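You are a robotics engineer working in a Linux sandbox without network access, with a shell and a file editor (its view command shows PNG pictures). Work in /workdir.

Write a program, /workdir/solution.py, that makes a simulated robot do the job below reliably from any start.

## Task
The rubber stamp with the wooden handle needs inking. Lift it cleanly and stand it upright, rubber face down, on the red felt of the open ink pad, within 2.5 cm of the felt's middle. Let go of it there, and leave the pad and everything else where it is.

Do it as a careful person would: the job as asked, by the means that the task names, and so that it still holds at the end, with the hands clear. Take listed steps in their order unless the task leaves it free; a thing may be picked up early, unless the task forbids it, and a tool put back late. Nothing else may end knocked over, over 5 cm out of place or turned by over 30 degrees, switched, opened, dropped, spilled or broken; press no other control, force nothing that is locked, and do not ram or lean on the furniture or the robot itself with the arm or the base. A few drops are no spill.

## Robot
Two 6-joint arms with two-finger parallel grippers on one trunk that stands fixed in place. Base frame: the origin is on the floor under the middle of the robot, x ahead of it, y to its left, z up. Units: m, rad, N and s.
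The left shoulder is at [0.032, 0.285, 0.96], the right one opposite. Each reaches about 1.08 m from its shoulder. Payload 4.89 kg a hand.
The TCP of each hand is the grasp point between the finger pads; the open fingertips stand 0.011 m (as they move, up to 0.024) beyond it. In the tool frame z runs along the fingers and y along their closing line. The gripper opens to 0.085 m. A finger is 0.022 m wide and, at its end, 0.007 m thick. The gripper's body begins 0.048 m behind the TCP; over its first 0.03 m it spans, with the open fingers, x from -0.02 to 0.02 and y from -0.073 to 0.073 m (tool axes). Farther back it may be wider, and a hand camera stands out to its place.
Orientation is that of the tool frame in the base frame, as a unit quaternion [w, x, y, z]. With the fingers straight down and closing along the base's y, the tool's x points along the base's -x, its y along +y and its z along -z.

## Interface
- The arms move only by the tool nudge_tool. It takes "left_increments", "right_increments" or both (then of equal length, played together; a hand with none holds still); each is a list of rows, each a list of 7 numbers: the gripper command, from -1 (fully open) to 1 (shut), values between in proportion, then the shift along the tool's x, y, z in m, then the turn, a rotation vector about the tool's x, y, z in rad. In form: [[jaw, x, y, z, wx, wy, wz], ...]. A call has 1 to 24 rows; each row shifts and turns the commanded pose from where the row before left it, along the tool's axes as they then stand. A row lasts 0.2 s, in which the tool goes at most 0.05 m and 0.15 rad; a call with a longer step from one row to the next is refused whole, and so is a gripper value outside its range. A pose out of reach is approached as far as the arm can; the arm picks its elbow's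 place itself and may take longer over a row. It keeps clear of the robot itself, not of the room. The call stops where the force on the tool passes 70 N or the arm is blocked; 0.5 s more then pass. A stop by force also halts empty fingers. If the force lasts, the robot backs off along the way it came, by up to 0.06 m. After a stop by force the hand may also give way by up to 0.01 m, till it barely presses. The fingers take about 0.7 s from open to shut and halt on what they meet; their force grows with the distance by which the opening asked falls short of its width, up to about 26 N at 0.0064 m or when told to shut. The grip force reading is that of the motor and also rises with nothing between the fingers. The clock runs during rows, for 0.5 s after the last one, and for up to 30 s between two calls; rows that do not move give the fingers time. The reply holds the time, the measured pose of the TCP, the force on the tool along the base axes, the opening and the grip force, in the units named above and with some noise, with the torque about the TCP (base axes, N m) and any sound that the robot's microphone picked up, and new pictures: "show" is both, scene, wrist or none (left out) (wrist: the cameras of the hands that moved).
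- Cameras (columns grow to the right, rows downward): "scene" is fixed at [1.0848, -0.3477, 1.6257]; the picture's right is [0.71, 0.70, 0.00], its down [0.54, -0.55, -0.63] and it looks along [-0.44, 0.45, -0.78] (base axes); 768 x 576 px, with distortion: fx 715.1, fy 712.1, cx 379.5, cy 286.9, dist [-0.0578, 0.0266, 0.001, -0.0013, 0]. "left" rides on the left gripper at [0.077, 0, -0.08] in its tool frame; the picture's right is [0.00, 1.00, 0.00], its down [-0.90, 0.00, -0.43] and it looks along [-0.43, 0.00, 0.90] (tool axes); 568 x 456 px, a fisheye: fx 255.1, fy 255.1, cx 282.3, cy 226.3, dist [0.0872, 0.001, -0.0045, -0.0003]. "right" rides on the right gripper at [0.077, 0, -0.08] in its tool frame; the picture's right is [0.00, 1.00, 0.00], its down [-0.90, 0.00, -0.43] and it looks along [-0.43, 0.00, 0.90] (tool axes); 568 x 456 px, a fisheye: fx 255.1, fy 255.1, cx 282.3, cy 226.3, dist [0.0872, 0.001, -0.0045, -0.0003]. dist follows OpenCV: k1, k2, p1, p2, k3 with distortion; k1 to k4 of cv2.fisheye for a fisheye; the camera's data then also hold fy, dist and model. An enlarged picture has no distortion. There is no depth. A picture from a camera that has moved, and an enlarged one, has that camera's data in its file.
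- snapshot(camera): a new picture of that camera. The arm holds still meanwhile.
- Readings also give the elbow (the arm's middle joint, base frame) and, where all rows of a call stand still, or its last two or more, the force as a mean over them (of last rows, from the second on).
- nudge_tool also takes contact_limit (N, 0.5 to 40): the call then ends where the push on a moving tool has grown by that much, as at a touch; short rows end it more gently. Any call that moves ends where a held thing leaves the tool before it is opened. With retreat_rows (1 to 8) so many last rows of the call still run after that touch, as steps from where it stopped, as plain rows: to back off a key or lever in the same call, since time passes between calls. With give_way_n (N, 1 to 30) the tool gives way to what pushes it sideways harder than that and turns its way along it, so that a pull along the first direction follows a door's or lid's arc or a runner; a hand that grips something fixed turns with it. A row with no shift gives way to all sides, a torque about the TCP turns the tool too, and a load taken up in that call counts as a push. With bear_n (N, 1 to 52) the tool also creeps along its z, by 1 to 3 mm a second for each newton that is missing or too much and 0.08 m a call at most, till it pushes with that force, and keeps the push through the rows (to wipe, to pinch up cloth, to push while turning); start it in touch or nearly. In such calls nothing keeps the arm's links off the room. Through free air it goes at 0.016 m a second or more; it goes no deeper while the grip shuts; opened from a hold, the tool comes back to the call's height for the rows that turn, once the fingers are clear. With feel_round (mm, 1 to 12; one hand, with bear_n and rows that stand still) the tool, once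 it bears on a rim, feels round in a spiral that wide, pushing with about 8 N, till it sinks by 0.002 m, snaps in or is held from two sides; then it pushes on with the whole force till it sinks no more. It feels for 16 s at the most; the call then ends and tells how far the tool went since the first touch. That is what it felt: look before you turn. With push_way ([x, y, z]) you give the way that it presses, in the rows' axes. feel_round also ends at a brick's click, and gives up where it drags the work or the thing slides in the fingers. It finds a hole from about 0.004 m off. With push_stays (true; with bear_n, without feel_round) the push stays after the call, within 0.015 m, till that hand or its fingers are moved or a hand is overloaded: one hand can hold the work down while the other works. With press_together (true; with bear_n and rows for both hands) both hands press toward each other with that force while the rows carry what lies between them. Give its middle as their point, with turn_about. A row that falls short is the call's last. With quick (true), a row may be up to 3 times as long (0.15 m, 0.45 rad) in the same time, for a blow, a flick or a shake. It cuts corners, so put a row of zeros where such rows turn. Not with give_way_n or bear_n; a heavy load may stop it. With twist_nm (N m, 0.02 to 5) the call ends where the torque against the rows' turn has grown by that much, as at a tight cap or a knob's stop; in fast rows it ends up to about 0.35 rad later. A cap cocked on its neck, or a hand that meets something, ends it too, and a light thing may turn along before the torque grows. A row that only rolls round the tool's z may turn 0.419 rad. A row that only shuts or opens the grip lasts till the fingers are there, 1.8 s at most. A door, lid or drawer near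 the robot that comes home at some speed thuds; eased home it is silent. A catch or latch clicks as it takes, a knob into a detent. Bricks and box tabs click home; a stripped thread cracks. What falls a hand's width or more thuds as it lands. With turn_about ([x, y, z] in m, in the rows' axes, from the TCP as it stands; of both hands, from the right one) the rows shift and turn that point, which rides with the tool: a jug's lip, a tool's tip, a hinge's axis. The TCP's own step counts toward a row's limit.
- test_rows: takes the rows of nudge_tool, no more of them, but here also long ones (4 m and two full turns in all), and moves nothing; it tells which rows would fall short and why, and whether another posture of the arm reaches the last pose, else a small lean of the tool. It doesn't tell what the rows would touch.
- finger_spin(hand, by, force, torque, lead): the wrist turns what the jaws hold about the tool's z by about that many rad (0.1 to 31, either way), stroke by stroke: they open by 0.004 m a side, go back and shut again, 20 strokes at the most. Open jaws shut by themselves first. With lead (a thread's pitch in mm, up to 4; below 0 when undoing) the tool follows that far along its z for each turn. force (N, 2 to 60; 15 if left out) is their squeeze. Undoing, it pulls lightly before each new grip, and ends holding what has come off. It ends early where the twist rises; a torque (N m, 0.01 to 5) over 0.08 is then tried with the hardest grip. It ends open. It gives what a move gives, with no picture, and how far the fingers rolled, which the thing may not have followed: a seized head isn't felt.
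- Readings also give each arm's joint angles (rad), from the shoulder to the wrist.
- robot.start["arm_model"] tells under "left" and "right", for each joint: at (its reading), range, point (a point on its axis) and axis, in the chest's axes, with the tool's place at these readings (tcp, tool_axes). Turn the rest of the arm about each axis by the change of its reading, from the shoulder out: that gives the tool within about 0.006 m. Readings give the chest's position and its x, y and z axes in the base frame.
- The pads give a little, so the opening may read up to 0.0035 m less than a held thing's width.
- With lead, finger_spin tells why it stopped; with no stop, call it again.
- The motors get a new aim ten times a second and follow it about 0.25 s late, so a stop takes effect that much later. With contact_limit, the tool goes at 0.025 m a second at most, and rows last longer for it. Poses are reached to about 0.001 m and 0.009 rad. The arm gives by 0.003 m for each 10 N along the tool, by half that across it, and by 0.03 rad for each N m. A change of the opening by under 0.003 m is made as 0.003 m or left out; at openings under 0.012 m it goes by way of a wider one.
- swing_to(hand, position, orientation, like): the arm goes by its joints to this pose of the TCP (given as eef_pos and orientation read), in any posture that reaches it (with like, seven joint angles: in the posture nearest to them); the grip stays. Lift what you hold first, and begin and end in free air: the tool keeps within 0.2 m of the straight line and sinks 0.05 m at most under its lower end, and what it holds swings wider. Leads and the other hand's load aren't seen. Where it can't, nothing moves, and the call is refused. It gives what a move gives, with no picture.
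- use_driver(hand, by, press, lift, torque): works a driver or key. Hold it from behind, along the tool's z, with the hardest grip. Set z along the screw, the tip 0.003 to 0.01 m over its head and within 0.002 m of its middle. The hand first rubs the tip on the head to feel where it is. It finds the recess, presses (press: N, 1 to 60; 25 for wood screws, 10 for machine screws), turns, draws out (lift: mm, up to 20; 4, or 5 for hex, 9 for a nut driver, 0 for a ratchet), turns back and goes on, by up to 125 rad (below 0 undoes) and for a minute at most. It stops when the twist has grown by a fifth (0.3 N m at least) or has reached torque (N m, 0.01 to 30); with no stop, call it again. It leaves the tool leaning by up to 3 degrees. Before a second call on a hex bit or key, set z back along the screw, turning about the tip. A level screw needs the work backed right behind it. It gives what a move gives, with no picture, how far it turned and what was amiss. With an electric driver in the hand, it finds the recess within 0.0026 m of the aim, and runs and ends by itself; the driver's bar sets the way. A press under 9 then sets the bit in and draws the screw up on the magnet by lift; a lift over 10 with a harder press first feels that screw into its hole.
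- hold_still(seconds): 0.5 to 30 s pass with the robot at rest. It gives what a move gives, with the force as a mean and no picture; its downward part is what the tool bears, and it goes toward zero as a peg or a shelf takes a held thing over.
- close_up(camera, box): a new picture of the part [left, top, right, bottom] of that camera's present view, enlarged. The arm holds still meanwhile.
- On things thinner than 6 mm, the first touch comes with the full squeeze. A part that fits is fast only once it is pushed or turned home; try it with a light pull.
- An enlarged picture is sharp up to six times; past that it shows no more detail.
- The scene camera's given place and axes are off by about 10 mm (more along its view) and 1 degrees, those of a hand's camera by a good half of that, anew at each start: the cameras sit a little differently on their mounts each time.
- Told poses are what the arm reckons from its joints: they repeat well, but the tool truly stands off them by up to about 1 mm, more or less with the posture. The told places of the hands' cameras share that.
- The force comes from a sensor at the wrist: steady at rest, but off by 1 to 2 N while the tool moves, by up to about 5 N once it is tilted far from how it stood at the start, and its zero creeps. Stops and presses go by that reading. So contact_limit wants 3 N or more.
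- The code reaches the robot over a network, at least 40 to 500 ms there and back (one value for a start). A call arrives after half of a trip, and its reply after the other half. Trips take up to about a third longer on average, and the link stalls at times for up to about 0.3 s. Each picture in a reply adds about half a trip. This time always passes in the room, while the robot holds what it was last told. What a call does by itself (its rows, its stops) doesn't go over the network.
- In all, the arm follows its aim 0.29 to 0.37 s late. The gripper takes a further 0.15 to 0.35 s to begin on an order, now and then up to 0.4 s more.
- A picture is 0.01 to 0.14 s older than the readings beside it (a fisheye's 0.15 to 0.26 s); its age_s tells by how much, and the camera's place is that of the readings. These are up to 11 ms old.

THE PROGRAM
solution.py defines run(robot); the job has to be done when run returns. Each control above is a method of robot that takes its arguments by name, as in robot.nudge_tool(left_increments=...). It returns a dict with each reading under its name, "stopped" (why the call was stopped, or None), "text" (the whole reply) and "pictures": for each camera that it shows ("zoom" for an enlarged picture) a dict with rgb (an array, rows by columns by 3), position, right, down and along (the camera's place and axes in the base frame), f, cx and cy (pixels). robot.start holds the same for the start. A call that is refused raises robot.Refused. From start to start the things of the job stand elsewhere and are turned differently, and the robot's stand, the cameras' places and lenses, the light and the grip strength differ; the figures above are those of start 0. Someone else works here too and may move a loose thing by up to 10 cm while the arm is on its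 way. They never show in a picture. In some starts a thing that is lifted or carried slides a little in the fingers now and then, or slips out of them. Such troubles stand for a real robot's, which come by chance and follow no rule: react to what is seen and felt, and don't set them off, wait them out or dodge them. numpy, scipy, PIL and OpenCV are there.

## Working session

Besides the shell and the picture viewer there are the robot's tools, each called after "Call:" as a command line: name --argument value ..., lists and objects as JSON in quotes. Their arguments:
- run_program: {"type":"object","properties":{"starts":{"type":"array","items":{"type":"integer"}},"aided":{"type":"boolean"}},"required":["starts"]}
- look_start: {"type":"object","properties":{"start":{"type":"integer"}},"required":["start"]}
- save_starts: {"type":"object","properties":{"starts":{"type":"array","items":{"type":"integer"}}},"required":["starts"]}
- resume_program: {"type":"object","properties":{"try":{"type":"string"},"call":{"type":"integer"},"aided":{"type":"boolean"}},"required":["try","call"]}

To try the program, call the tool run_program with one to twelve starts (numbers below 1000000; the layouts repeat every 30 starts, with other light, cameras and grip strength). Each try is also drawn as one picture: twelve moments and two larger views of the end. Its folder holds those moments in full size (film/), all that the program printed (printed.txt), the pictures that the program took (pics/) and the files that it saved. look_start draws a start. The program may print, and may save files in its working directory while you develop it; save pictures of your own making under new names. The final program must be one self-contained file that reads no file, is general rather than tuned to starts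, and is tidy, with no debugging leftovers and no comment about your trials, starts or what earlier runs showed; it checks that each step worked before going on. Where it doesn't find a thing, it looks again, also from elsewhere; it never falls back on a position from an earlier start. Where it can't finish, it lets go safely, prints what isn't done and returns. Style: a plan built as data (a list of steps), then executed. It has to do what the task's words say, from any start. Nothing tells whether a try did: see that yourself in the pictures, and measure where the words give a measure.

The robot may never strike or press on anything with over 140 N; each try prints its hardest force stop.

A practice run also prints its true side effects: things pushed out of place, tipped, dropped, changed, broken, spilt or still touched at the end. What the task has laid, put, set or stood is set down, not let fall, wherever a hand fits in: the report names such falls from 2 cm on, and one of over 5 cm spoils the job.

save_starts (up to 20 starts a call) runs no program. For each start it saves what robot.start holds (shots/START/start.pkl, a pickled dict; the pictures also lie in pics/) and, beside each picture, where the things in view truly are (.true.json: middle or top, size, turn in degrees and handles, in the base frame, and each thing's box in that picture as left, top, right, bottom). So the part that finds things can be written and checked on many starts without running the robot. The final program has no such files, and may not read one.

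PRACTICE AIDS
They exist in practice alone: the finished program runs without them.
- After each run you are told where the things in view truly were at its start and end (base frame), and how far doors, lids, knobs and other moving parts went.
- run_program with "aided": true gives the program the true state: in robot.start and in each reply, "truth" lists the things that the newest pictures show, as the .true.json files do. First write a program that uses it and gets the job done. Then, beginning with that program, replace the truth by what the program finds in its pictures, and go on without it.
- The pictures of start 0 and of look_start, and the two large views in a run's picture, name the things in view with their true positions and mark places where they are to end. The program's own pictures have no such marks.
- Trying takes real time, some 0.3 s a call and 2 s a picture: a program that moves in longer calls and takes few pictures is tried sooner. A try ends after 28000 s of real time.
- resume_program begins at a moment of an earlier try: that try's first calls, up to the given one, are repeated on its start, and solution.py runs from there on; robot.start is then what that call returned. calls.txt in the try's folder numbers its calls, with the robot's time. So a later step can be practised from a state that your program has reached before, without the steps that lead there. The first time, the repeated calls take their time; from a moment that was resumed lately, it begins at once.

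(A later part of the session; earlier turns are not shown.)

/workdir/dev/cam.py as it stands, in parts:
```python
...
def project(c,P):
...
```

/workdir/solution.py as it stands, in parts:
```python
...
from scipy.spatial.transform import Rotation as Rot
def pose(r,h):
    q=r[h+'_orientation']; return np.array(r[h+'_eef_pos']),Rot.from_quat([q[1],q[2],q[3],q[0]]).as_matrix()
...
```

View /workdir/dev/a.png

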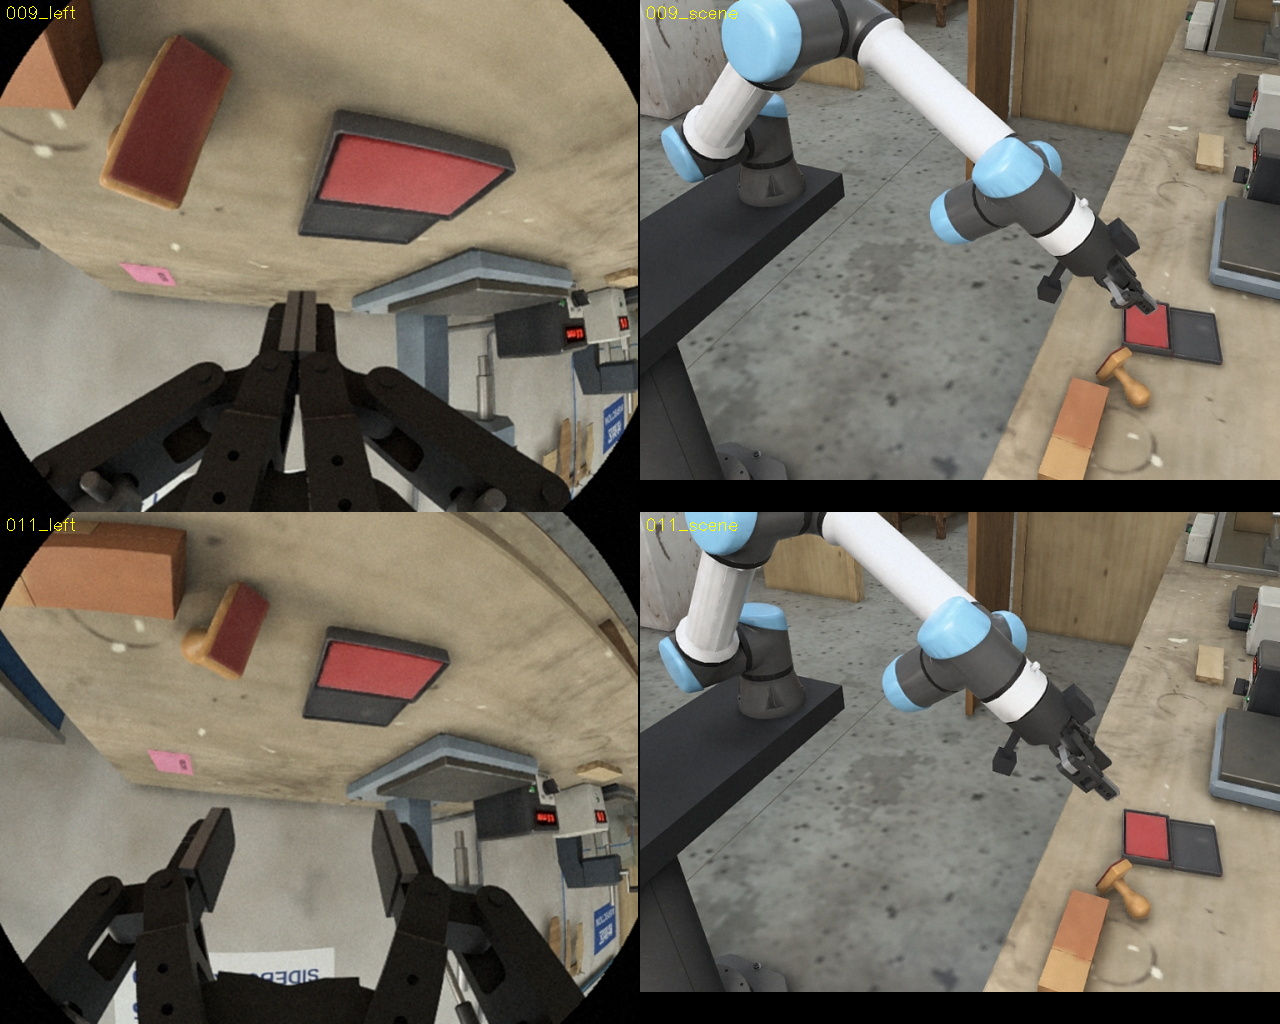

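```bash
cd /workdir; sed -i 's/^def pose(r,h):/import builtins\ndef print(*a):\n    with open("log.txt","a") as f: builtins.print(*a,file=f)\ndef pose(r,h):/' solution.py; cp solution.py dev/aided_base.py
cat > dev/t.py <<'E'
from cam import *
import glob
np.set_printoptions(precision=2,suppress=True,linewidth=200)
def feat(rgb):
    L=np.log(cv2.GaussianBlur(rgb.astype(np.float32),(0,0),1)+10); return np.dstack([L.mean(2),L[...,0]-L[...,2],L[...,0]-L[...,1]])
def at(c,F,P):
    u=np.round(project(c,P)).astype(int).reshape(-1,2); ok=(u[:,0]>=0)&(u[:,1]>=0)&(u[:,0]<F.shape[1])&(u[:,1]<F.shape[0])
    return np.median(F[u[ok,1],u[ok,0]],0) if ok.any() else np.full(3,np.nan)
G=np.stack(np.meshgrid(np.arange(.8,1.1,.01),np.arange(-.15,.25,.01),[.85]),-1).reshape(-1,3)
for d in sorted(glob.glob('../runs/004_*'))[:7]:
    log=pickle.load(open(d+'/log.pkl','rb')); T={('felt' if 'top' in t else t['name']):t for t in log[0][1]['truth']}
    k=np.array(T['rubber stamp']['handles'][0])
    for tag,r in log[0:1]+log[2:5]:
        for n,c in r['pictures'].items():
            if tag=='start' and n!='scene' or tag!='start' and n=='scene' or tag=='pre': continue
            F=feat(c['rgb']); b=at(c,F,G)
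            print(d[-2:],tag[:4],n[:2],'bench',b,'knob',at(c,F,k)-b,'light',at(c,F,k+[0,-.055,-.061])-b,'dark',at(c,F,k+[0,.055,-.061])-b,'felt',at(c,F,T['felt']['top'])-b)
E
cd dev; python3 t.py
```

```text
30 star sc bench [4.92 0.21 0.07] knob [-0.28  0.44  0.21] light [-0.12  0.29  0.13] dark [-0.36  0.45  0.21] felt [-0.31  0.51  0.66]
30 view ri bench [4.94 0.28 0.11] knob [-0.04  0.34  0.15] light [-0.13  0.31  0.14] dark [-0.3   0.44  0.31] felt [-0.37  0.61  0.75]
30 at ri bench [4.78 0.29 0.12] knob [-0.52  0.41  0.18] light [-0.23  0.28  0.12] dark [-0.35  0.42  0.29] felt [nan nan nan]
31 star sc bench [4.92 0.25 0.09] knob [-0.1   0.35  0.17] light [-0.    0.25  0.11] dark [-0.18  0.34  0.26] felt [-0.53  0.76  0.87]
31 view le bench [4.89 0.22 0.09] knob [-0.29  0.41  0.18] light [0.   0.25 0.11] dark [-0.27  0.41  0.28] felt [nan nan nan]
31 at le bench [4.79 0.22 0.09] knob [-0.71  0.41  0.17] light [0.03 0.21 0.1 ] dark [-0.46  0.43  0.28] felt [nan nan nan]
32 star sc bench [4.94 0.21 0.07] knob [-0.15  0.4   0.19] light [0.01 0.26 0.11] dark [-0.25  0.37  0.27] felt [-0.63  0.84  0.97]
32 view le bench [5.   0.29 0.11] knob [0.02 0.33 0.14] light [-0.    0.28  0.12] dark [-0.35  0.46  0.3 ] felt [-0.13  0.23  0.39]
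32 at le bench [5.02 0.29 0.11] knob [-0.53  0.29  0.15] light [-0.05  0.26  0.12] dark [-0.45  0.45  0.3 ] felt [nan nan nan]
33 star sc bench [5.01 0.22 0.1 ] knob [-0.24  0.42  0.18] light [-0.02  0.25  0.11] dark [-0.2   0.34  0.25] felt [-0.62  0.85  0.94]
33 view le bench [5.02 0.24 0.1 ] knob [0.03 0.32 0.16] light [-0.11  0.3   0.11] dark [-0.26  0.44  0.28] felt [-0.04  0.13  0.28]
33 at le bench [4.94 0.24 0.1 ] knob [-0.46  0.38  0.17] light [-0.12  0.3   0.13] dark [-0.23  0.42  0.3 ] felt [-0.08 -0.01  0.15]
34 star sc bench [4.95 0.23 0.09] knob [0.04 0.29 0.13] light [0.09 0.24 0.11] dark [-0.22  0.4   0.28] felt [-0.48  0.72  0.84]
34 view ri bench [5.01 0.29 0.12] knob [-0.19  0.37  0.19] light [-0.07  0.31  0.13] dark [-0.24  0.44  0.29] felt [-0.13  0.3   0.3 ]
34 at ri bench [4.97 0.29 0.11] knob [-0.67  0.31  0.2 ] light [-0.18  0.31  0.14] dark [-0.36  0.43  0.3 ] felt [-0.03  0.11  0.27]
35 star sc bench [5.14 0.22 0.07] knob [0.04 0.33 0.14] light [0.05 0.3  0.12] dark [-0.01  0.4   0.18] felt [-0.34  0.54  0.68]
35 view le bench [5.17 0.26 0.08] knob [-0.35  0.4   0.18] light [0.12 0.18 0.08] dark [-0.18  0.39  0.24] felt [nan nan nan]
35 at le bench [5.01 0.27 0.08] knob [-0.83  0.42  0.19] light [0.21 0.1  0.05] dark [-0.27  0.42  0.29] felt [nan nan nan]
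36 star sc bench [4.85 0.24 0.09] knob [-0.99 -0.77 -0.35] light [-0.04  0.26  0.12] dark [-0.29 -0.17 -0.07] felt [-0.44  0.66  0.8 ]
36 view ri bench [4.84 0.25 0.08] knob [-0.09  0.39  0.17] light [-0.04  0.3   0.13] dark [-0.21  0.44  0.3 ] felt [-0.29  0.52  0.68]
36 at ri bench [4.55 0.26 0.09] knob [-0.58  0.43  0.2 ] light [-0.05  0.28  0.12] dark [-0.19  0.41  0.28] felt [nan nan nan]
```

Call:
run_program --starts '[42,43,44,45,46,47,48,49,50,51]' --aided true

```text
start 42: the program ran to its end; ended at 26 s after 12 calls; force stops 0; side effects: none; picture: runs/005_start42/film.png
truly, at the start (base frame, m): rubber stamp middle [0.923, -0.08, 0.919], turned 0.0 degrees; ink pad top [1.035, -0.072, 0.864], turned 174.0 degrees
truly, at the end (base frame, m): rubber stamp middle [1.035, -0.072, 0.903], turned -6.0 degrees; ink pad top [1.035, -0.072, 0.864], turned 174.0 degrees; half-lap joint sample middle [0.923, -0.08, 0.865], turned 90.0 degrees; ink pad middle [1.031, -0.108, 0.858], turned 174.0 degrees; inspection card middle [1.2, -0.05, 0.851], turned 0.0 degrees

start 43: the program ran to its end; ended at 27 s after 12 calls; force stops 0; side effects: none; picture: runs/005_start43/film.png
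truly, at the start (base frame, m): rubber stamp middle [0.897, -0.13, 0.919], turned 0.0 degrees; ink pad top [0.939, 0.206, 0.864], turned -123.0 degrees; half-lap joint sample middle [0.897, -0.13, 0.865], turned 90.0 degrees
truly, at the end (base frame, m): rubber stamp middle [0.94, 0.203, 0.903], turned 56.0 degrees; ink pad top [0.939, 0.206, 0.864], turned -123.0 degrees; ink pad middle [0.969, 0.186, 0.858], turned -123.0 degrees; half-lap joint sample middle [0.897, -0.13, 0.865], turned 90.0 degrees; thickness gauge probe middle [1.11, 0.4, 1.123], slid to -0.0 (shut 0.0, open 0.07); thickness gauge lever middle [1.079, 0.348, 1.226], turned to -0.0 degrees (shut 0.0, open 70.0)
truly, parts that move: thickness gauge probe slides from 0 (shut) to 70 (open) mm: -0 at the start, -0 to -0 on the way, -0 at the end; thickness gauge lever turns from 0 (shut) to 70 (open) degrees: -0 at the start, -0 to -0 on the way, -0 at the end; thickness gauge switch switch turns from 0 (shut) to 90 (open) degrees: -0 at the start, -0 to -0 on the way, -0 at the end

start 44: the program ran to its end; ended at 33 s after 12 calls; force stops 0; side effects: none; picture: runs/005_start44/film.png
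truly, at the start (base frame, m): rubber stamp middle [0.87, 0.026, 0.919], turned 0.0 degrees; ink pad top [0.838, 0.289, 0.864], turned 21.0 degrees; ink pad middle [0.825, 0.323, 0.858], turned 21.0 degrees
truly, at the end (base frame, m): rubber stamp middle [0.839, 0.289, 0.903], turned 20.0 degrees; ink pad top [0.838, 0.289, 0.864], turned 21.0 degrees; ink pad middle [0.825, 0.323, 0.858], turned 21.0 degrees; half-lap joint sample middle [0.87, 0.026, 0.865], turned 90.0 degrees; thickness gauge probe middle [1.01, 0.45, 1.123], slid to -0.0 (shut 0.0, open 0.07); thickness gauge lever middle [0.979, 0.398, 1.226], turned to -0.0 degrees (shut 0.0, open 70.0); thickness gauge switch switch middle [0.939, 0.685, 0.892], turned to -0.0 degrees (shut 0.0, open 90.0)
truly, parts that move: thickness gauge lever turns from 0 (shut) to 70 (open) degrees: -0 at the start, -0 to -0 on the way, -0 at the end; thickness gauge probe slides from 0 (shut) to 70 (open) mm: -0 at the start, -0 to -0 on the way, -0 at the end; thickness gauge switch switch turns from 0 (shut) to 90 (open) degrees: -0 at the start, -0 to -0 on the way, -0 at the end

start 45: the program ran to its end; ended at 26 s after 12 calls; force stops 0; side effects: none; picture: runs/005_start45/film.png
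truly, at the start (base frame, m): rubber stamp middle [0.978, -0.08, 0.919], turned 0.0 degrees; ink pad top [0.793, 0.191, 0.864], turned -129.0 degrees; ink pad middle [0.821, 0.168, 0.858], turned -129.0 degrees
truly, at the end (base frame, m): rubber stamp middle [0.793, 0.192, 0.903], turned 50.0 degrees; ink pad top [0.793, 0.191, 0.864], turned -128.0 degrees; ink pad middle [0.821, 0.168, 0.858], turned -128.0 degrees; half-lap joint sample middle [0.978, -0.08, 0.865], turned 90.0 degrees; thickness gauge lever middle [1.029, 0.398, 1.226], turned to -0.0 degrees (shut 0.0, open 70.0)
truly, parts that move: thickness gauge lever turns from 0 (shut) to 70 (open) degrees: -0 at the start, -0 to -0 on the way, -0 at the end

start 46: the program ran to its end; ended at 27 s after 12 calls; force stops 0; side effects: none; picture: runs/005_start46/film.png
truly, at the start (base frame, m): rubber stamp middle [0.805, -0.13, 0.919], turned 0.0 degrees; ink pad top [0.763, 0.155, 0.864], turned 31.0 degrees; ink pad middle [0.744, 0.186, 0.858], turned 31.0 degrees; half-lap joint sample middle [0.805, -0.13, 0.865], turned 90.0 degrees; strapping machine switch switch middle [0.699, -0.52, 0.72], turned to -0.0 degrees (shut 0.0, open 90.0)
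truly, at the end (base frame, m): rubber stamp middle [0.763, 0.155, 0.903], turned 30.0 degrees; ink pad top [0.763, 0.155, 0.864], turned 31.0 degrees; ink pad middle [0.744, 0.186, 0.858], turned 31.0 degrees; half-lap joint sample middle [0.805, -0.13, 0.865], turned 90.0 degrees; thickness gauge lever middle [0.979, 0.348, 1.226], turned to -0.0 degrees (shut 0.0, open 70.0); thickness gauge probe middle [1.01, 0.4, 1.123], slid to -0.0 (shut 0.0, open 0.07)
truly, parts that move: strapping machine switch switch turns from 0 (shut) to 90 (open) degrees: -0 at the start, -0 to -0 on the way, -0 at the end; thickness gauge probe slides from 0 (shut) to 70 (open) mm: -0 at the start, -0 to -0 on the way, -0 at the end; thickness gauge lever turns from 0 (shut) to 70 (open) degrees: -0 at the start, -0 to -0 on the way, -0 at the end

start 47: the program ran to its end; ended at 30 s after 12 calls; force stops 0; side effects: none; picture: runs/005_start47/film.png
truly, at the start (base frame, m): rubber stamp middle [0.838, -0.08, 0.919], turned 0.0 degrees; ink pad top [1.05, -0.036, 0.864], turned 3.0 degrees
truly, at the end (base frame, m): rubber stamp middle [1.049, -0.04, 0.903], turned 0.0 degrees; ink pad top [1.05, -0.036, 0.864], turned 2.0 degrees; ink pad middle [1.048, 0.0, 0.858], turned 2.0 degrees; half-lap joint sample middle [0.838, -0.08, 0.865], turned 90.0 degrees; inspection card middle [1.25, -0.05, 0.851], turned 0.0 degrees

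start 48: the program ran to its end; ended at 30 s after 12 calls; force stops 0; side effects: none; picture: runs/005_start48/film.png
truly, at the start (base frame, m): rubber stamp middle [0.903, -0.13, 0.919], turned 0.0 degrees; ink pad top [1.021, 0.173, 0.864], turned 94.0 degrees; half-lap joint sample middle [0.903, -0.13, 0.865], turned 90.0 degrees
truly, at the end (base frame, m): rubber stamp middle [1.021, 0.172, 0.903], turned 93.0 degrees; ink pad top [1.021, 0.173, 0.864], turned 94.0 degrees; ink pad middle [0.985, 0.17, 0.858], turned 94.0 degrees; half-lap joint sample middle [0.903, -0.13, 0.865], turned 90.0 degrees; thickness gauge probe middle [1.11, 0.4, 1.123], slid to -0.0 (shut 0.0, open 0.07); thickness gauge lever middle [1.079, 0.348, 1.226], turned to -0.0 degrees (shut 0.0, open 70.0); inspection card middle [1.3, -0.1, 0.851], turned 0.0 degrees
truly, parts that move: thickness gauge probe slides from 0 (shut) to 70 (open) mm: -0 at the start, -0 to -0 on the way, -0 at the end; thickness gauge lever turns from 0 (shut) to 70 (open) degrees: -0 at the start, -0 to -0 on the way, -0 at the end

start 49: the program ran to its end; ended at 28 s after 12 calls; force stops 0; side effects: none; picture: runs/005_start49/film.png
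truly, at the start (base frame, m): rubber stamp middle [1.065, -0.08, 0.919], turned 0.0 degrees; ink pad top [0.941, 0.144, 0.864], turned -47.0 degrees
truly, at the end (base frame, m): rubber stamp middle [0.941, 0.144, 0.903], turned -40.0 degrees; ink pad top [0.941, 0.144, 0.864], turned -47.0 degrees; ink pad middle [0.968, 0.169, 0.858], turned -47.0 degrees; half-lap joint sample middle [1.065, -0.08, 0.865], turned 90.0 degrees; thickness gauge probe middle [1.06, 0.45, 1.123], slid to -0.0 (shut 0.0, open 0.07); thickness gauge lever middle [1.029, 0.398, 1.226], turned to -0.0 degrees (shut 0.0, open 70.0); inspection card middle [1.25, -0.05, 0.851], turned 0.0 degrees
truly, parts that move: thickness gauge probe slides from 0 (shut) to 70 (open) mm: -0 at the start, -0 to -0 on the way, -0 at the end; thickness gauge lever turns from 0 (shut) to 70 (open) degrees: -0 at the start, -0 to -0 on the way, -0 at the end

start 50: the program ran to its end; ended at 25 s after 12 calls; force stops 0; side effects: none; picture: runs/005_start50/film.png
truly, at the start (base frame, m): rubber stamp middle [0.943, -0.08, 0.919], turned 0.0 degrees; ink pad top [0.838, -0.023, 0.864], turned 108.0 degrees; ink pad middle [0.804, -0.034, 0.858], turned 108.0 degrees; strapping machine switch switch middle [0.699, -0.47, 0.72], turned to -0.0 degrees (shut 0.0, open 90.0)
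truly, at the end (base frame, m): rubber stamp middle [0.84, -0.021, 0.903], turned -72.0 degrees; ink pad top [0.838, -0.023, 0.864], turned 108.0 degrees; ink pad middle [0.804, -0.034, 0.858], turned 108.0 degrees; half-lap joint sample middle [0.943, -0.08, 0.865], turned 90.0 degrees; inspection card middle [1.2, -0.05, 0.851], turned 0.0 degrees
truly, parts that move: strapping machine switch switch turns from 0 (shut) to 90 (open) degrees: -0 at the start, -0 to -0 on the way, -0 at the end

start 51: the program ran to its end; ended at 30 s after 12 calls; force stops 0; side effects: none; picture: runs/005_start51/film.png
truly, at the start (base frame, m): rubber stamp middle [0.876, -0.03, 0.919], turned 0.0 degrees; ink pad top [0.976, 0.333, 0.864], turned 180.0 degrees; half-lap joint sample middle [0.876, -0.03, 0.865], turned 90.0 degrees
truly, at the end (base frame, m): rubber stamp middle [0.976, 0.332, 0.903], turned 0.0 degrees; ink pad top [0.976, 0.333, 0.864], turned 180.0 degrees; ink pad middle [0.976, 0.297, 0.858], turned 180.0 degrees; thickness gauge probe middle [1.06, 0.5, 1.123], slid to -0.0 (shut 0.0, open 0.07); thickness gauge lever middle [1.029, 0.448, 1.226], turned to -0.0 degrees (shut 0.0, open 70.0); half-lap joint sample middle [0.876, -0.03, 0.865], turned 90.0 degrees; thickness gauge switch switch middle [0.989, 0.735, 0.892], turned to -0.0 degrees (shut 0.0, open 90.0)
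truly, parts that move: thickness gauge probe slides from 0 (shut) to 70 (open) mm: -0 at the start, -0 to -0 on the way, -0 at the end; thickness gauge lever turns from 0 (shut) to 70 (open) degrees: -0 at the start, -0 to -0 on the way, -0 at the end; thickness gauge switch switch turns from 0 (shut) to 90 (open) degrees: -0 at the start, -0 to -0 on the way, -0 at the end
```

```bash
cd /workdir; cat > dev/p0_head.py <<'E'
"""Stand the rubber stamp on the felt of the open ink pad.

The things are found by fitting their outlines to the pictures. A search over
grips and resting places yields a plan, a list of steps, which is then executed.
Every step checks its own outcome; after a mishap the robot looks and plans anew.
"""
from collections import namedtuple
from functools import lru_cache

import cv2
import numpy as np
from scipy.spatial.transform import Rotation

UP = np.array([0.0, 0.0, 1.0])


# ------------------------------------------------------------------ geometry

def unit(v):
    return v / (np.linalg.norm(v, axis=-1, keepdims=True) + 1e-12)


def turn(rotvec):
    return Rotation.from_rotvec(rotvec).as_matrix()


def rotvec(matrix):
    return Rotation.from_matrix(matrix).as_rotvec()


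def euler(axes, *degrees):
    """Rotations about the moving axes, for every combination of the given angles."""
    angles = np.stack(np.meshgrid(*degrees, indexing="ij"), -1).reshape(-1, len(axes))
    return Rotation.from_euler(axes, angles, degrees=True).as_matrix()


def swing(a, b):
    """The smallest rotation that takes direction a to direction b."""
    axis = np.cross(a, b)
    return turn(unit(axis) * np.arctan2(np.linalg.norm(axis), a @ b))


def lattice(xs, ys, zs):
    return np.stack(np.meshgrid(xs, ys, zs, indexing="ij"), -1).reshape(-1, 3).astype(float)


class Pose(namedtuple("Pose", "R p")):
    """A rigid placement: rotation matrix R and position p."""

    def __matmul__(self, other):
        return Pose(self.R @ other.R, self.apply(other.p))

    def apply(self, points):
        return points @ self.R.T + self.p

    def inverse(self):
        return Pose(self.R.T, -self.p @ self.R)

    def moved(self, by):
        return Pose(self.R, self.p + by)

    def levelled(self):
        return Pose(swing(self.R[:, 2], UP) @ self.R, self.p)

    def distance(self, other):
        return np.linalg.norm(self.p - other.p)

    def angle(self, other):
        return np.degrees(np.linalg.norm(rotvec(self.R.T @ other.R)))

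    @property
    def tilt(self):
        return np.degrees(np.arccos(np.clip(self.R[2, 2], -1, 1)))

    @property
    def yaw(self):
        return np.degrees(np.arctan2(self.R[1, 0], self.R[0, 0]))


def level_pose(position, yaw):
    return Pose(euler("Z", yaw)[0], np.array(position, float))


E
cat > dev/p2_view.py <<'E'
# ------------------------------------------------------------------ pictures

def sample(image, pixels):
    flat = pixels.reshape(-1, pixels.shape[-2], 2).astype(np.float32)
    values = cv2.remap(image, flat, None, cv2.INTER_LINEAR, borderMode=cv2.BORDER_REPLICATE)
    return values.reshape(pixels.shape[:-1] + image.shape[2:])


class View:
    """A picture with its camera. Its colours are held as log brightness, warmth and redness."""

    def __init__(self, picture, camera=None):
        axes = np.array([picture["right"], picture["down"], picture["along"]], float).T
        self.camera = camera or Pose(axes, np.array(picture["position"], float))
        self.focal = np.array([picture["f"], picture.get("fy", picture["f"])])
        self.centre = np.array([picture["cx"], picture["cy"]])
        self.fisheye = picture.get("model") == "fisheye"
        self.dist = np.array(picture.get("dist", np.zeros(5)), float)
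        rgb = cv2.GaussianBlur(np.asarray(picture["rgb"], np.float32), (0, 0), 0.7)
        r, g, b = np.log(rgb + 12).transpose(2, 0, 1)
        self.colours = np.dstack([(r + g + b) / 3, r - b, r - g - 0.45 * (r - b)])
        self.size = np.array(rgb.shape[1::-1])
        self.covers = []

    def project(self, points):
        x, y, z = np.moveaxis((points - self.camera.p) @ self.camera.R, -1, 0)
        if self.fisheye:
            r = np.hypot(x, y) + 1e-12
            t = np.arctan2(r, z)
            gain = t * (1 + sum(k * t ** (2 * i + 2) for i, k in enumerate(self.dist))) / r
            x, y = x * gain, y * gain
        else:
            k1, k2, p1, p2, k3 = self.dist
            x, y = (np.clip(v / np.maximum(z, 1e-6), -1.2, 1.2) for v in (x, y))
            q = x * x + y * y
            gain = 1 + k1 * q + k2 * q ** 2 + k3 * q ** 3
            x, y = (x * gain + 2 * p1 * x * y + p2 * (q + 2 * x * x),
                    y * gain + 2 * p2 * x * y + p1 * (q + 2 * y * y))
        return np.stack([x, y], -1) * self.focal + self.centre

    def rays(self, pixels):
        flat = ((np.asarray(pixels, float) - self.centre) / self.focal).reshape(-1, 1, 2)
        undistort = cv2.fisheye.undistortPoints if self.fisheye else cv2.undistortPoints
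        flat = undistort(flat, np.eye(3), self.dist).reshape(-1, 2)
        return unit(np.c_[flat, np.ones(len(flat))]) @ self.camera.R.T

    def shows(self, pixels):
        """Whether the pixels lie in the picture, and not behind something known to cover it."""
        seen = np.all((pixels > 2) & (pixels < self.size - 3), -1)
        if self.fisheye:
            seen &= np.linalg.norm(pixels - self.centre, axis=-1) < 0.52 * self.size[0]
        for corners in self.covers:
            seen &= depth_inside(pixels, cv2.convexHull(self.project(corners).astype(np.float32))[:, 0]) < -2
        return seen


def depth_inside(points, polygon):
    """How far points lie inside a convex, counter-clockwise polygon (below 0: outside)."""
    sides = unit(np.roll(polygon, -1, 0) - polygon)
    inward = np.stack([-sides[:, 1], sides[:, 0]])
    return (points @ inward - (polygon * inward.T).sum(1)).min(-1)


def facing(direction):
    """Axes (as columns) whose third one is the given direction."""
    across = unit(np.cross(direction, np.eye(3)[np.abs(direction).argmin()]))
    return np.stack([across, np.cross(direction, across), direction], 1)


def outline(shape, eye, spacing):
    """Points on the visible edges of a shape seen from eye, with outward normals (shape frame)."""
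    axes = facing(unit(shape.middle - eye))
    reach = np.linalg.norm(shape.middle - eye)

    def flatten(points):
        local = (points - eye) @ axes
        return local[:, :2] / local[:, 2:] * reach

    rims = [piece[cv2.convexHull(flatten(piece).astype(np.float32), returnPoints=False)[:, 0]]
            for piece in shape.pieces]
    found = []
    for i, rim in enumerate(rims):
        loop = np.vstack([rim, rim[:1]])
        way = np.r_[0, np.cumsum(np.linalg.norm(np.diff(flatten(loop), axis=0), axis=1))]
        at = np.arange(spacing / 2, way[-1], spacing)
        points, ahead, behind = (np.stack([np.interp((at + d) % way[-1], way, c) for c in loop.T], 1)
                                 for d in (0, 0.001, -0.001))
        normals = unit(np.cross(ahead - behind, points - eye))
        seen = np.ones(len(points), bool)
        for j in shape.hidden_by(i, eye):
            seen &= depth_inside(flatten(points + 0.0008 * normals), flatten(rims[j])) < 0
        found.append(np.c_[points, normals, np.full(len(points), i)][seen])
    found = np.vstack(found)
    return found[:, :3], found[:, 3:6], found[:, 6].astype(int)


def find_edges(view, shape, pose, width):
    """Looks for the edge within width (m) across each point of the outline.

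    Gives the points, their pixel normals, the edges' pixels, their quality and the pixels per metre.
    """
    points, normals, _ = outline(shape, pose.inverse().apply(view.camera.p), shape.spacing)
    points, normals = pose.apply(points), normals @ pose.R.T
    pixels = view.project(points)
    across = (view.project(points + 1e-4 * normals) - pixels) / 1e-4
    scale = np.linalg.norm(across, axis=1).mean()
    across = unit(across)
    half = max(3, int(round(width * scale)) + 1)
    steps = np.arange(-half - 1, half + 2)
    lines = pixels[:, None] + steps[:, None] * across[:, None]
    aside = across[:, None, ::-1] * [1, -1]
    profile = sum(sample(view.colours, lines + k * aside) for k in (-1.5, 0, 1.5)) / 3
    contrast = shape.contrast(profile[:, :-2], profile[:, 2:])
    liked = np.sqrt(np.maximum(contrast, 0)) * np.exp(-0.7 * (steps[1:-1] / half) ** 2)
    peak = (contrast[:, 1:-1] >= contrast[:, :-2]) & (contrast[:, 1:-1] > contrast[:, 2:])
    best = (liked[:, 1:-1] * peak).argmax(1) + 1
    rows = np.arange(len(points))
    a, b, c = (contrast[rows, best + k] for k in (-1, 0, 1))
    offset = steps[best + 1] + np.clip(0.5 * (a - c) / np.minimum(a - 2 * b + c, -1e-6), -0.5, 0.5)
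    quality = np.clip(b, 0, 1) ** 2 * peak[rows, best - 1]
    seen = view.shows(pixels)
    edges = pixels + offset[:, None] * across
    return points[seen], across[seen], edges[seen], quality[seen], scale, seen.mean()


Fit = namedtuple("Fit", "pose support seen")


def fit(view, shape, pose, slack, widths=(0.005, 0.004, 0.003, 0.002, 0.0015)):
    """Moves a shape onto its edges in the picture.

    slack tells how far it may be off: three shifts (m) and three turns (degrees), in base axes.
    The result's support is the share of the outline that lies on an edge.
    """
    prior, slack = pose, np.r_[slack[:3], np.radians(slack[3:])] + 1e-7
    for width in widths:
        points, across, edges, quality, scale, seen = find_edges(view, shape, pose, width)
        if len(points) < 8:
            return Fit(pose, 0.0, seen)
        local = pose.inverse().apply(points)
        noise = max(0.5, 0.15 * width * scale)
        for _ in range(3):
            points = pose.apply(local)
            pixels = view.project(points)
            miss = ((edges - pixels) * across).sum(1)
            pull = np.stack([((view.project(points + 1e-5 * e) - pixels) * across).sum(1)
                             for e in np.eye(3)], 1) / 1e-5
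            slope = np.c_[pull, np.cross(points - pose.p, pull)] * slack
            weight = quality / (1 + (miss / (2 * noise)) ** 2) ** 2 / (2 * noise) ** 2
            strayed = np.r_[pose.p - prior.p, rotvec(pose.R @ prior.R.T)] / slack
            step = slack * np.linalg.solve(slope.T * weight @ slope + np.eye(6),
                                           slope.T * weight @ miss - strayed)
            pose = Pose(turn(step[3:]) @ pose.R, pose.p + step[:3])
    return Fit(pose, np.mean(quality * np.exp(-(miss / max(0.9, 0.0007 * scale)) ** 2)), seen)


E
cat > dev/p1_shapes.py <<'E'
# ------------------------------------------------------------------ shapes

def box(length, width, low, high, bevel=0.0):
    inner = lattice([bevel - length / 2, length / 2 - bevel], [bevel - width / 2, width / 2 - bevel],
                    [low + bevel, high - bevel])
    ball = unit(lattice(*[[-1, -0.4, 0, 0.4, 1]] * 3)) if bevel else np.zeros((1, 3))
    return (inner[:, None] + bevel * ball).reshape(-1, 3)


def lathe(profile):
    angles = np.linspace(0, 2 * np.pi, 32, endpoint=False)
    return np.vstack([np.c_[r * np.cos(angles), r * np.sin(angles), np.full(32, z)] for z, r in profile])


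class Shape:
    """Convex pieces, and what a step of colour from inside to outside says for an edge."""

    def __init__(self, pieces, spacing, contrast, hidden_by=lambda piece, eye: ()):
        self.pieces, self.spacing, self.contrast, self.hidden_by = pieces, spacing, contrast, hidden_by
        self.points = np.vstack(pieces)
        self.middle = (self.points.min(0) + self.points.max(0)) / 2


EDGE_WEIGHTS = np.array([0.6, 1.3, 1.6], np.float32)


def any_step(inside, outside):
    return np.linalg.norm((inside - outside) * EDGE_WEIGHTS, axis=-1) / 0.12


def red_step(inside, outside):
    return (inside - outside) @ np.array([0.15, 0.2, 1.0]) / 0.1


def dark_step(inside, outside):
    return (outside - inside)[..., 0] / 0.2


def stamp_hidden_by(piece, eye):
    """The pieces (rubber, base, neck, knob) that may hide the edges of one of them."""
    if eye[2] > BASE_TOP:
        return [(1, 2, 3), (2, 3), (1, 3), (2,)][piece]
    return [() if eye[2] < BASE_LOW else (1,), (0,), (0, 1, 3), (0, 1, 2)][piece]


# The stamp's frame has its origin in the middle of the knob, z up the handle and x along the base.
KNOB_RADIUS = 0.0155
FACE, BASE_LOW, BASE_TOP = -0.061, -0.058, -0.043
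KNOB = [(-0.026, 0.0075), (-0.016, 0.011), (-0.006, 0.0148), (0.0, 0.0155), (0.005, 0.0148), (0.010, 0.0115), (0.014, 0.006), (0.017, 0.001)]
STAMP = Shape([box(0.058, 0.028, FACE, BASE_LOW), box(0.062, 0.032, BASE_LOW, BASE_TOP, 0.002),
               lathe([(BASE_TOP, 0.009), KNOB[0]]), lathe(KNOB)], 0.0025, any_step, stamp_hidden_by)
FELT_SIZE = np.array([0.096, 0.058])
FELT = Shape([box(*FELT_SIZE, 0, 0)], 0.003, red_step)


E
cat > dev/build.sh <<'E'
cd /workdir/dev; cat p0_head.py p1_shapes.py p2_view.py $(ls p3_*.py p4_*.py p5_*.py 2>/dev/null) > sol.py
E
sh dev/build.sh
cat > dev/t.py <<'E'
from sol import *
import pickle
np.set_printoptions(precision=4,suppress=True,linewidth=200)
log=pickle.load(open('../runs/003_start25/log.pkl','rb'))
for i,(t,r) in enumerate(log): print(i,list(r['pictures']),end='; ')
tiles=[]
for i in (10,12,14):
    pic=log[i][1]['pictures']['zoom']; v=View(pic)
    P=level_pose([.848,-.13,.941],0)
    f=fit(v,STAMP,P,[.01,.01,.01,.5,.5,.5],(0.008,.006,.005,.004,.003,.002,.002,.0015)); print(f.pose.p-P.p,f.support,pic['rgb'].shape,pic['f'])
    # side-on rectified view through the axis, 8 px per mm
    P=f.pose; e=P.inverse().apply(v.camera.p); ac=unit(np.cross(UP,e))
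    g=np.stack(np.meshgrid(np.arange(-30,30,1/8),np.arange(25,-85,-1/8)),-1)/1000
    X=P.apply(g[...,:1]*ac+g[...,1:]*UP); im=sample(pic['rgb'].astype(np.float32),v.project(X))*1.7
    pts,n,_=outline(STAMP,e,0.0015); d=pts-e; h=unit(np.r_[e[:2],0]); q=e+d*(-(e@h)/(d@h))[:,None]
    im=np.clip(im[...,::-1],0,255).astype(np.uint8).copy()
    for a in q: cv2.circle(im,(int((a@ac*1000+30)*8),int((25-a[2]*1000)*8)),1,(0,255,0),-1)
    for z in range(-80,21,10): cv2.putText(im,str(z),(0,(25-z)*8),0,.5,(255,255,255)); cv2.line(im,(0,(25-z)*8),(40,(25-z)*8),(255,255,255))
    tiles.append(im)
cv2.imwrite('a.png',np.hstack(tiles))
E
cd dev; python3 t.py
```

```text
0 ['scene', 'right', 'left']; 1 ['zoom']; 2 ['zoom']; 3 ['right']; 4 ['zoom']; 5 ['right']; 6 ['zoom']; 7 ['right']; 8 ['zoom']; 9 ['right']; 10 ['zoom']; 11 ['right']; 12 ['zoom']; 13 ['right']; 14 ['zoom']; 15 ['scene']; 16 ['right']; 17 ['right']; 18 ['right']; 19 ['scene']; 20 ['right']; 21 ['scene']; 22 ['right']; 23 ['right']; 24 ['right']; 25 ['scene']; [-0.005  -0.0086  0.0085] 0.3798826212165201 (568, 568, 3) 623.2
[-0.0089 -0.0019  0.0051] 0.43870381201428 (568, 568, 3) 547.8
[-0.0058 -0.0036  0.0013] 0.38217449684214416 (568, 568, 3) 310.4
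```

View /workdir/dev/a.png

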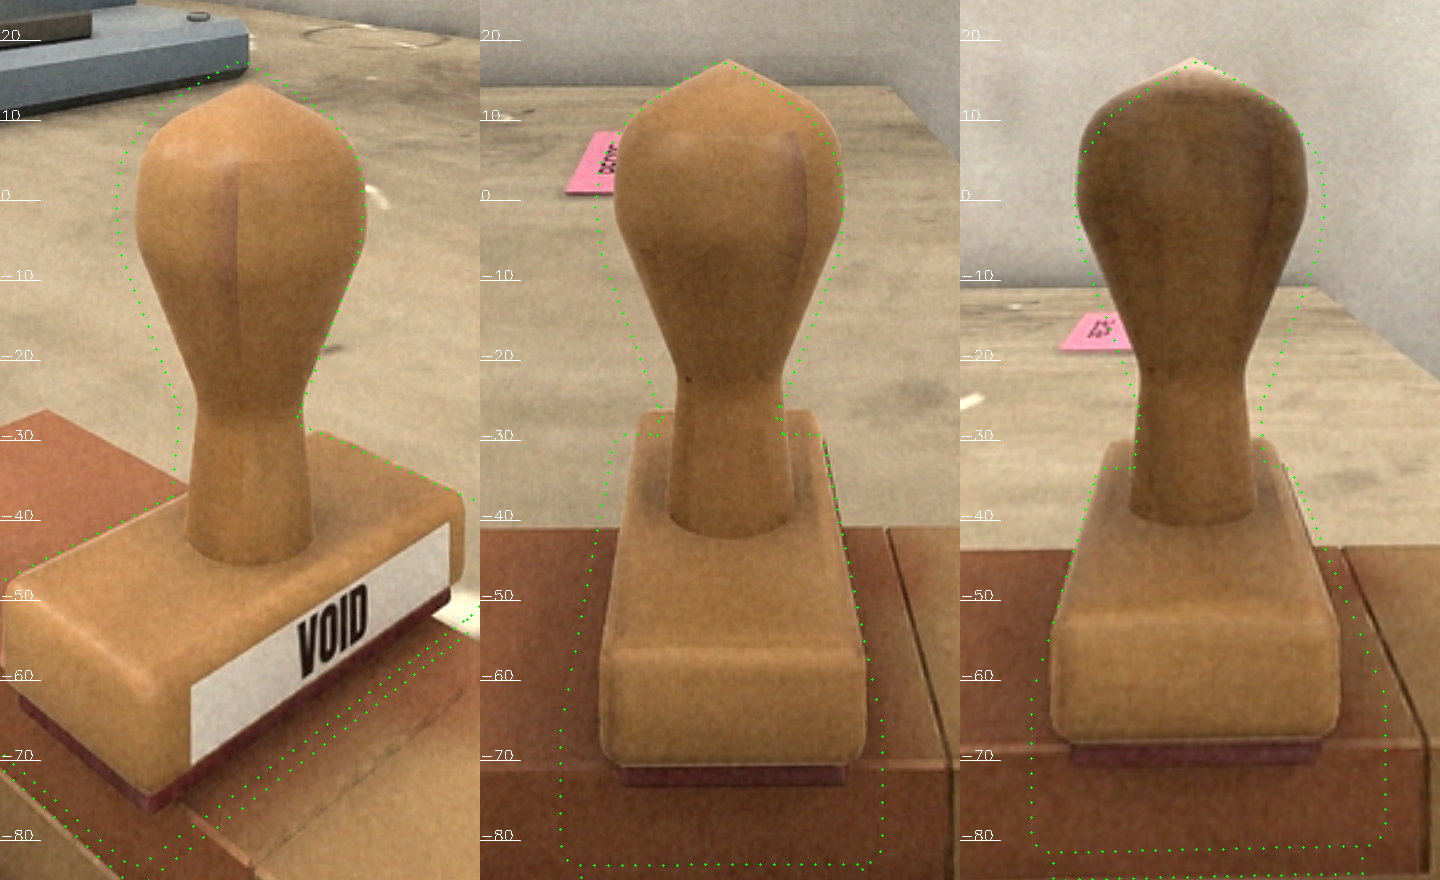

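```bash
cd /workdir/dev; cat > ba.py <<'E'
from sol import *
import sol, pickle
from scipy.optimize import least_squares
from scipy.spatial import cKDTree
np.set_printoptions(precision=2,suppress=True,linewidth=200)
def toolpose(r,h):
    q=r[h+'_orientation']; return Pose(Rotation.from_quat([q[1],q[2],q[3],q[0]]).as_matrix(),np.array(r[h+'_eef_pos']))
def corrected(v0,c):
    import copy; v=copy.copy(v0); v.camera=v0.camera@Pose(turn(np.radians(c[3:6])),c[:3]/1000); return v
def bundle(build,x0,sig,widths,verbose=True):
    """build(x) -> list of (view,shape,pose)"""
    x=x0.copy()
    for w in widths:
        obs=[]
        for v,s,P in build(x):
            pts,ac,ed,q,sc,_=find_edges(v,s,P,w); k=q>.3; obs.append((ed[k],q[k],sc))
        def res(x):
            out=[]
            for (v,s,P),(ed,q,sc) in zip(build(x),obs):
                if not len(ed): continue
                p,n,_=outline(s,P.inverse().apply(v.camera.p),0.0008); p=P.apply(p); u=v.project(p); a=unit(v.project(p+1e-4*n@P.R.T)-u)
                _,j=cKDTree(u).query(ed); out.append(((ed-u[j])*a[j]).sum(1)*q/max(.5,.15*w*sc))
            r=np.concatenate(out); r=np.sign(r)*np.sqrt(np.log1p(r*r))
            return np.r_[r,(x-x0)/sig]
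        for it in range(3):
            r=res(x); J=np.stack([(res(x+0.1*e)-res(x-0.1*e))/0.2 for e in np.eye(len(x))],1)
            x=x-np.linalg.lstsq(J,r,rcond=None)[0]
        if verbose: print(w,round(np.mean(r**2),3),x)
    return x
BLOCK=Shape([box(.16,.05,0,.03)],.004,any_step)
E
cat > t.py <<'E'
from ba import *
log=pickle.load(open('../runs/003_start25/log.pkl','rb'))
V={i:View(list(log[i][1]['pictures'].values())[0]) for i in (3,5,7,9,11,13,18,20,22,4,6,8,10,12,14)}
B=level_pose([.848,-.13,.85],90); F=level_pose([.826,.085,.864],-35)
def build(x):
    b=level_pose(B.p+[x[6]/1e3,0,0],90); f=level_pose(F.p+[x[7]/1e3,x[8]/1e3,0],-35+x[9])
    return [(corrected(V[i],x),BLOCK,b) for i in (3,5,7,9,11,13,6,8,10)]+[(corrected(V[i],x),FELT,f) for i in (3,5,7,18,20)]
x=bundle(build,np.zeros(10),np.array([5,5,5,.6,.6,.6,.3,.3,.3,.3]),(.01,.007,.004,.002,.0015))
np.save('cal25.npy',x)
tiles=[]
for i in (10,12,14):
    pic=log[i][1]['pictures']['zoom']; v=corrected(V[i],x)
    P=level_pose([.848+x[6]/1e3,-.13,.941],0)
    e=P.inverse().apply(v.camera.p); ac=unit(np.cross(UP,e))
    g=np.stack(np.meshgrid(np.arange(-30,30,1/8),np.arange(25,-85,-1/8)),-1)/1000
    X=P.apply(g[...,:1]*ac+g[...,1:]*UP); im=sample(pic['rgb'].astype(np.float32),v.project(X))*1.7
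    pts,n,_=outline(STAMP,e,0.0015); d=pts-e; h=unit(np.r_[e[:2],0]); q=e+d*(-(e@h)/(d@h))[:,None]
    im=np.clip(im[...,::-1],0,255).astype(np.uint8).copy()
    for a in q: cv2.circle(im,(int((a@ac*1000+30)*8),int((25-a[2]*1000)*8)),1,(0,255,0),-1)
    for z in range(-80,21,10): cv2.putText(im,str(z),(0,(25-z)*8),0,.5,(255,255,255)); cv2.line(im,(0,(25-z)*8),(40,(25-z)*8),(255,255,255))
    tiles.append(im)
cv2.imwrite('a.png',np.hstack(tiles))
E
python3 t.py
```

```text
0.01 0.516 [ 1.74 -4.02 -3.1   0.18  0.52  0.07  1.25 -1.09  0.34 -0.17]
0.007 0.61 [ 2.84 -4.04 -3.31  0.14  0.28 -0.    1.35 -1.5  -0.06 -0.09]
0.004 0.813 [ 2.3  -4.12 -3.42  0.1   0.4   0.04  1.46 -2.55  0.3  -0.22]
0.002 0.662 [ 1.74 -3.97 -3.62  0.15  0.52  0.07  1.34 -3.18  0.48 -0.14]
0.0015 0.714 [ 1.68 -3.88 -3.78  0.19  0.53  0.05  1.2  -3.48  0.49 -0.22]
```

View /workdir/dev/a.png

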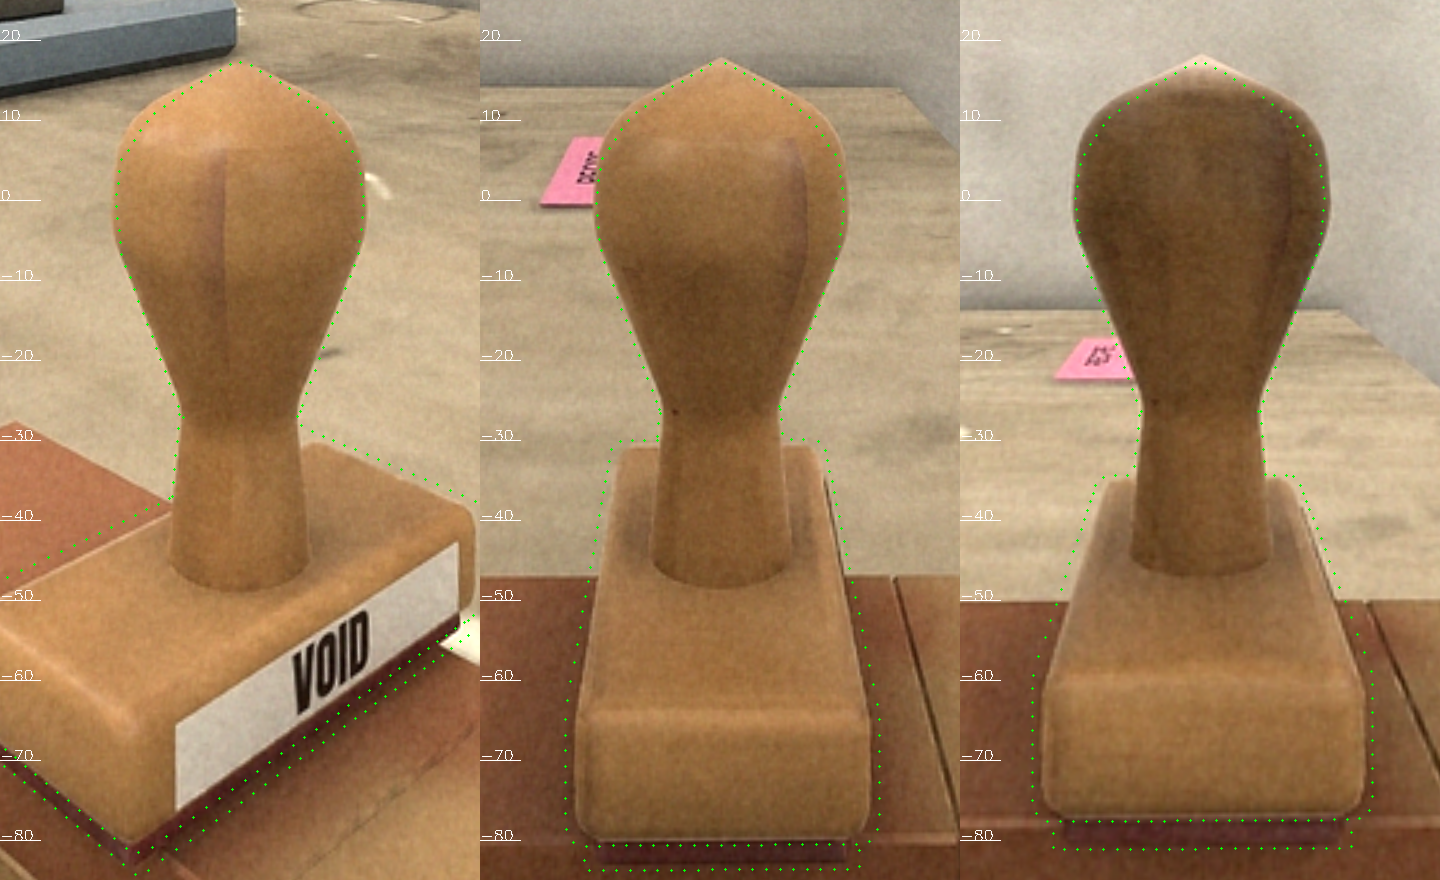

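```bash
cd /workdir/dev; cat > t.py <<'E'
from ba import *
log=pickle.load(open('../runs/003_start25/log.pkl','rb'))
V={i:View(list(log[i][1]['pictures'].values())[0]) for i in (1,2,3,5,7,9,11,13,18,20,22,4,6,8,10,12,14)}
B=level_pose([.848,-.13,.85],90); F=level_pose([.826,.085,.864],-35)
def stamp(s):
    s=s/1000; L,W,top,low,bev,rl,rw,r0,r1,z1,r2,r3,r4,r5,r6,r7,zt=s
    K=[(z1,r1),(-.006,r2),(-.002,r3),(.002,r4),(.006,r5),(.009,r6),(.012,r7),(zt,.0003)]
    return Shape([box(rl,rw,FACE,low),box(L,W,low,top,bev),lathe([(top,r0),K[0]]),lathe(K)],.002,any_step,stamp_hidden_by)
s0=np.array([60,30,-44,-58,2.5,56,26,9,7.2,-25.5,14.8,15.8,15.8,15,13.4,10.3,17.5])
def build(x):
    b=level_pose(B.p+[x[6]/1e3,0,0],90); f=level_pose(F.p+[x[7]/1e3,x[8]/1e3,0],-35+x[9]); S=stamp(x[12:]); fe=Shape([box(x[10]/1e3,x[11]/1e3,0,0)],.003,red_step)
    P=level_pose([.848+x[6]/1e3,-.13,.941],0)
    return [(corrected(V[i],x),BLOCK,b) for i in (3,7,11,13,6,8,10)]+[(corrected(V[i],x),fe,f) for i in (3,5,18,20)]+[(corrected(V[i],x),S,P) for i in (4,6,8,10,12,14)]
x0=np.r_[np.load('cal25.npy')[:6],0,0,0,0,98,60,s0]
x=bundle(build,x0,np.r_[5,5,5,.6,.6,.6,.3,.3,.3,.3,3,3,np.full(len(s0),1.)],(.003,.002,.0015,.001))
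np.save('cal25.npy',x)
tiles=[]
for i,z in ((2,.864),(3,.864),(18,.864),(20,.864)):
    pic=list(log[i][1]['pictures'].values())[0]; v=corrected(V[i],x) if i>2 else V[i]
    f=F
    if i==2: f=fit(v,FELT,F,[.02,.02,0,0,0,2],(.03,.02,.01,.005,.003)).pose
    g=np.stack(np.meshgrid(np.arange(-45,120,1/3),np.arange(-65,65,1/3)),-1)/1000
    im=np.clip(sample(pic['rgb'].astype(np.float32),v.project(f.apply(np.dstack([g[...,1],g[...,0],0*g[...,0]]))))[...,::-1]*1.7,0,255).astype(np.uint8).copy()
    cv2.rectangle(im,((45-29)*3,(65-48)*3),((45+29)*3,(65+48)*3),(0,255,0)); tiles.append(im)
cv2.imwrite('a.png',np.vstack([np.hstack(tiles[:2]),np.hstack(tiles[2:])]))
E
time python3 t.py
```

```text
0.003 0.347 [  1.79  -4.01  -4.26   0.22   0.51  -0.01   0.68  -0.36   1.21  -0.27 100.89  63.97  62.31  30.26 -44.2  -57.73   2.38  56.56  25.66   8.57   6.91 -25.88  14.63  15.9   15.71  15.17  13.75  10.69
  17.57]
0.002 0.417 [  1.88  -4.01  -4.34   0.21   0.48  -0.02   0.72  -0.51   1.24  -0.32 101.69  63.77  62.67  30.35 -44.07 -57.7    2.58  56.51  25.78   8.6    6.95 -25.59  14.67  15.93  15.71  15.21  13.79  10.73
  17.73]
0.0015 0.489 [  1.85  -3.99  -4.37   0.21   0.49  -0.03   0.73  -0.56   1.21  -0.29 101.84  63.69  62.86  30.43 -44.06 -57.72   2.71  56.69  25.55   8.51   6.99 -25.4   14.67  15.94  15.69  15.21  13.75  10.69
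  17.79]
0.001 0.616 [  1.85  -4.07  -4.42   0.19   0.49  -0.04   0.75  -0.54   1.17  -0.26 101.93  63.67  62.83  30.4  -44.1  -57.71   2.64  57.03  25.46   8.46   7.   -25.4   14.67  15.92  15.71  15.23  13.73  10.63
  17.76]
real	0m10.305s
user	0m11.650s
sys	0m0.088s
```

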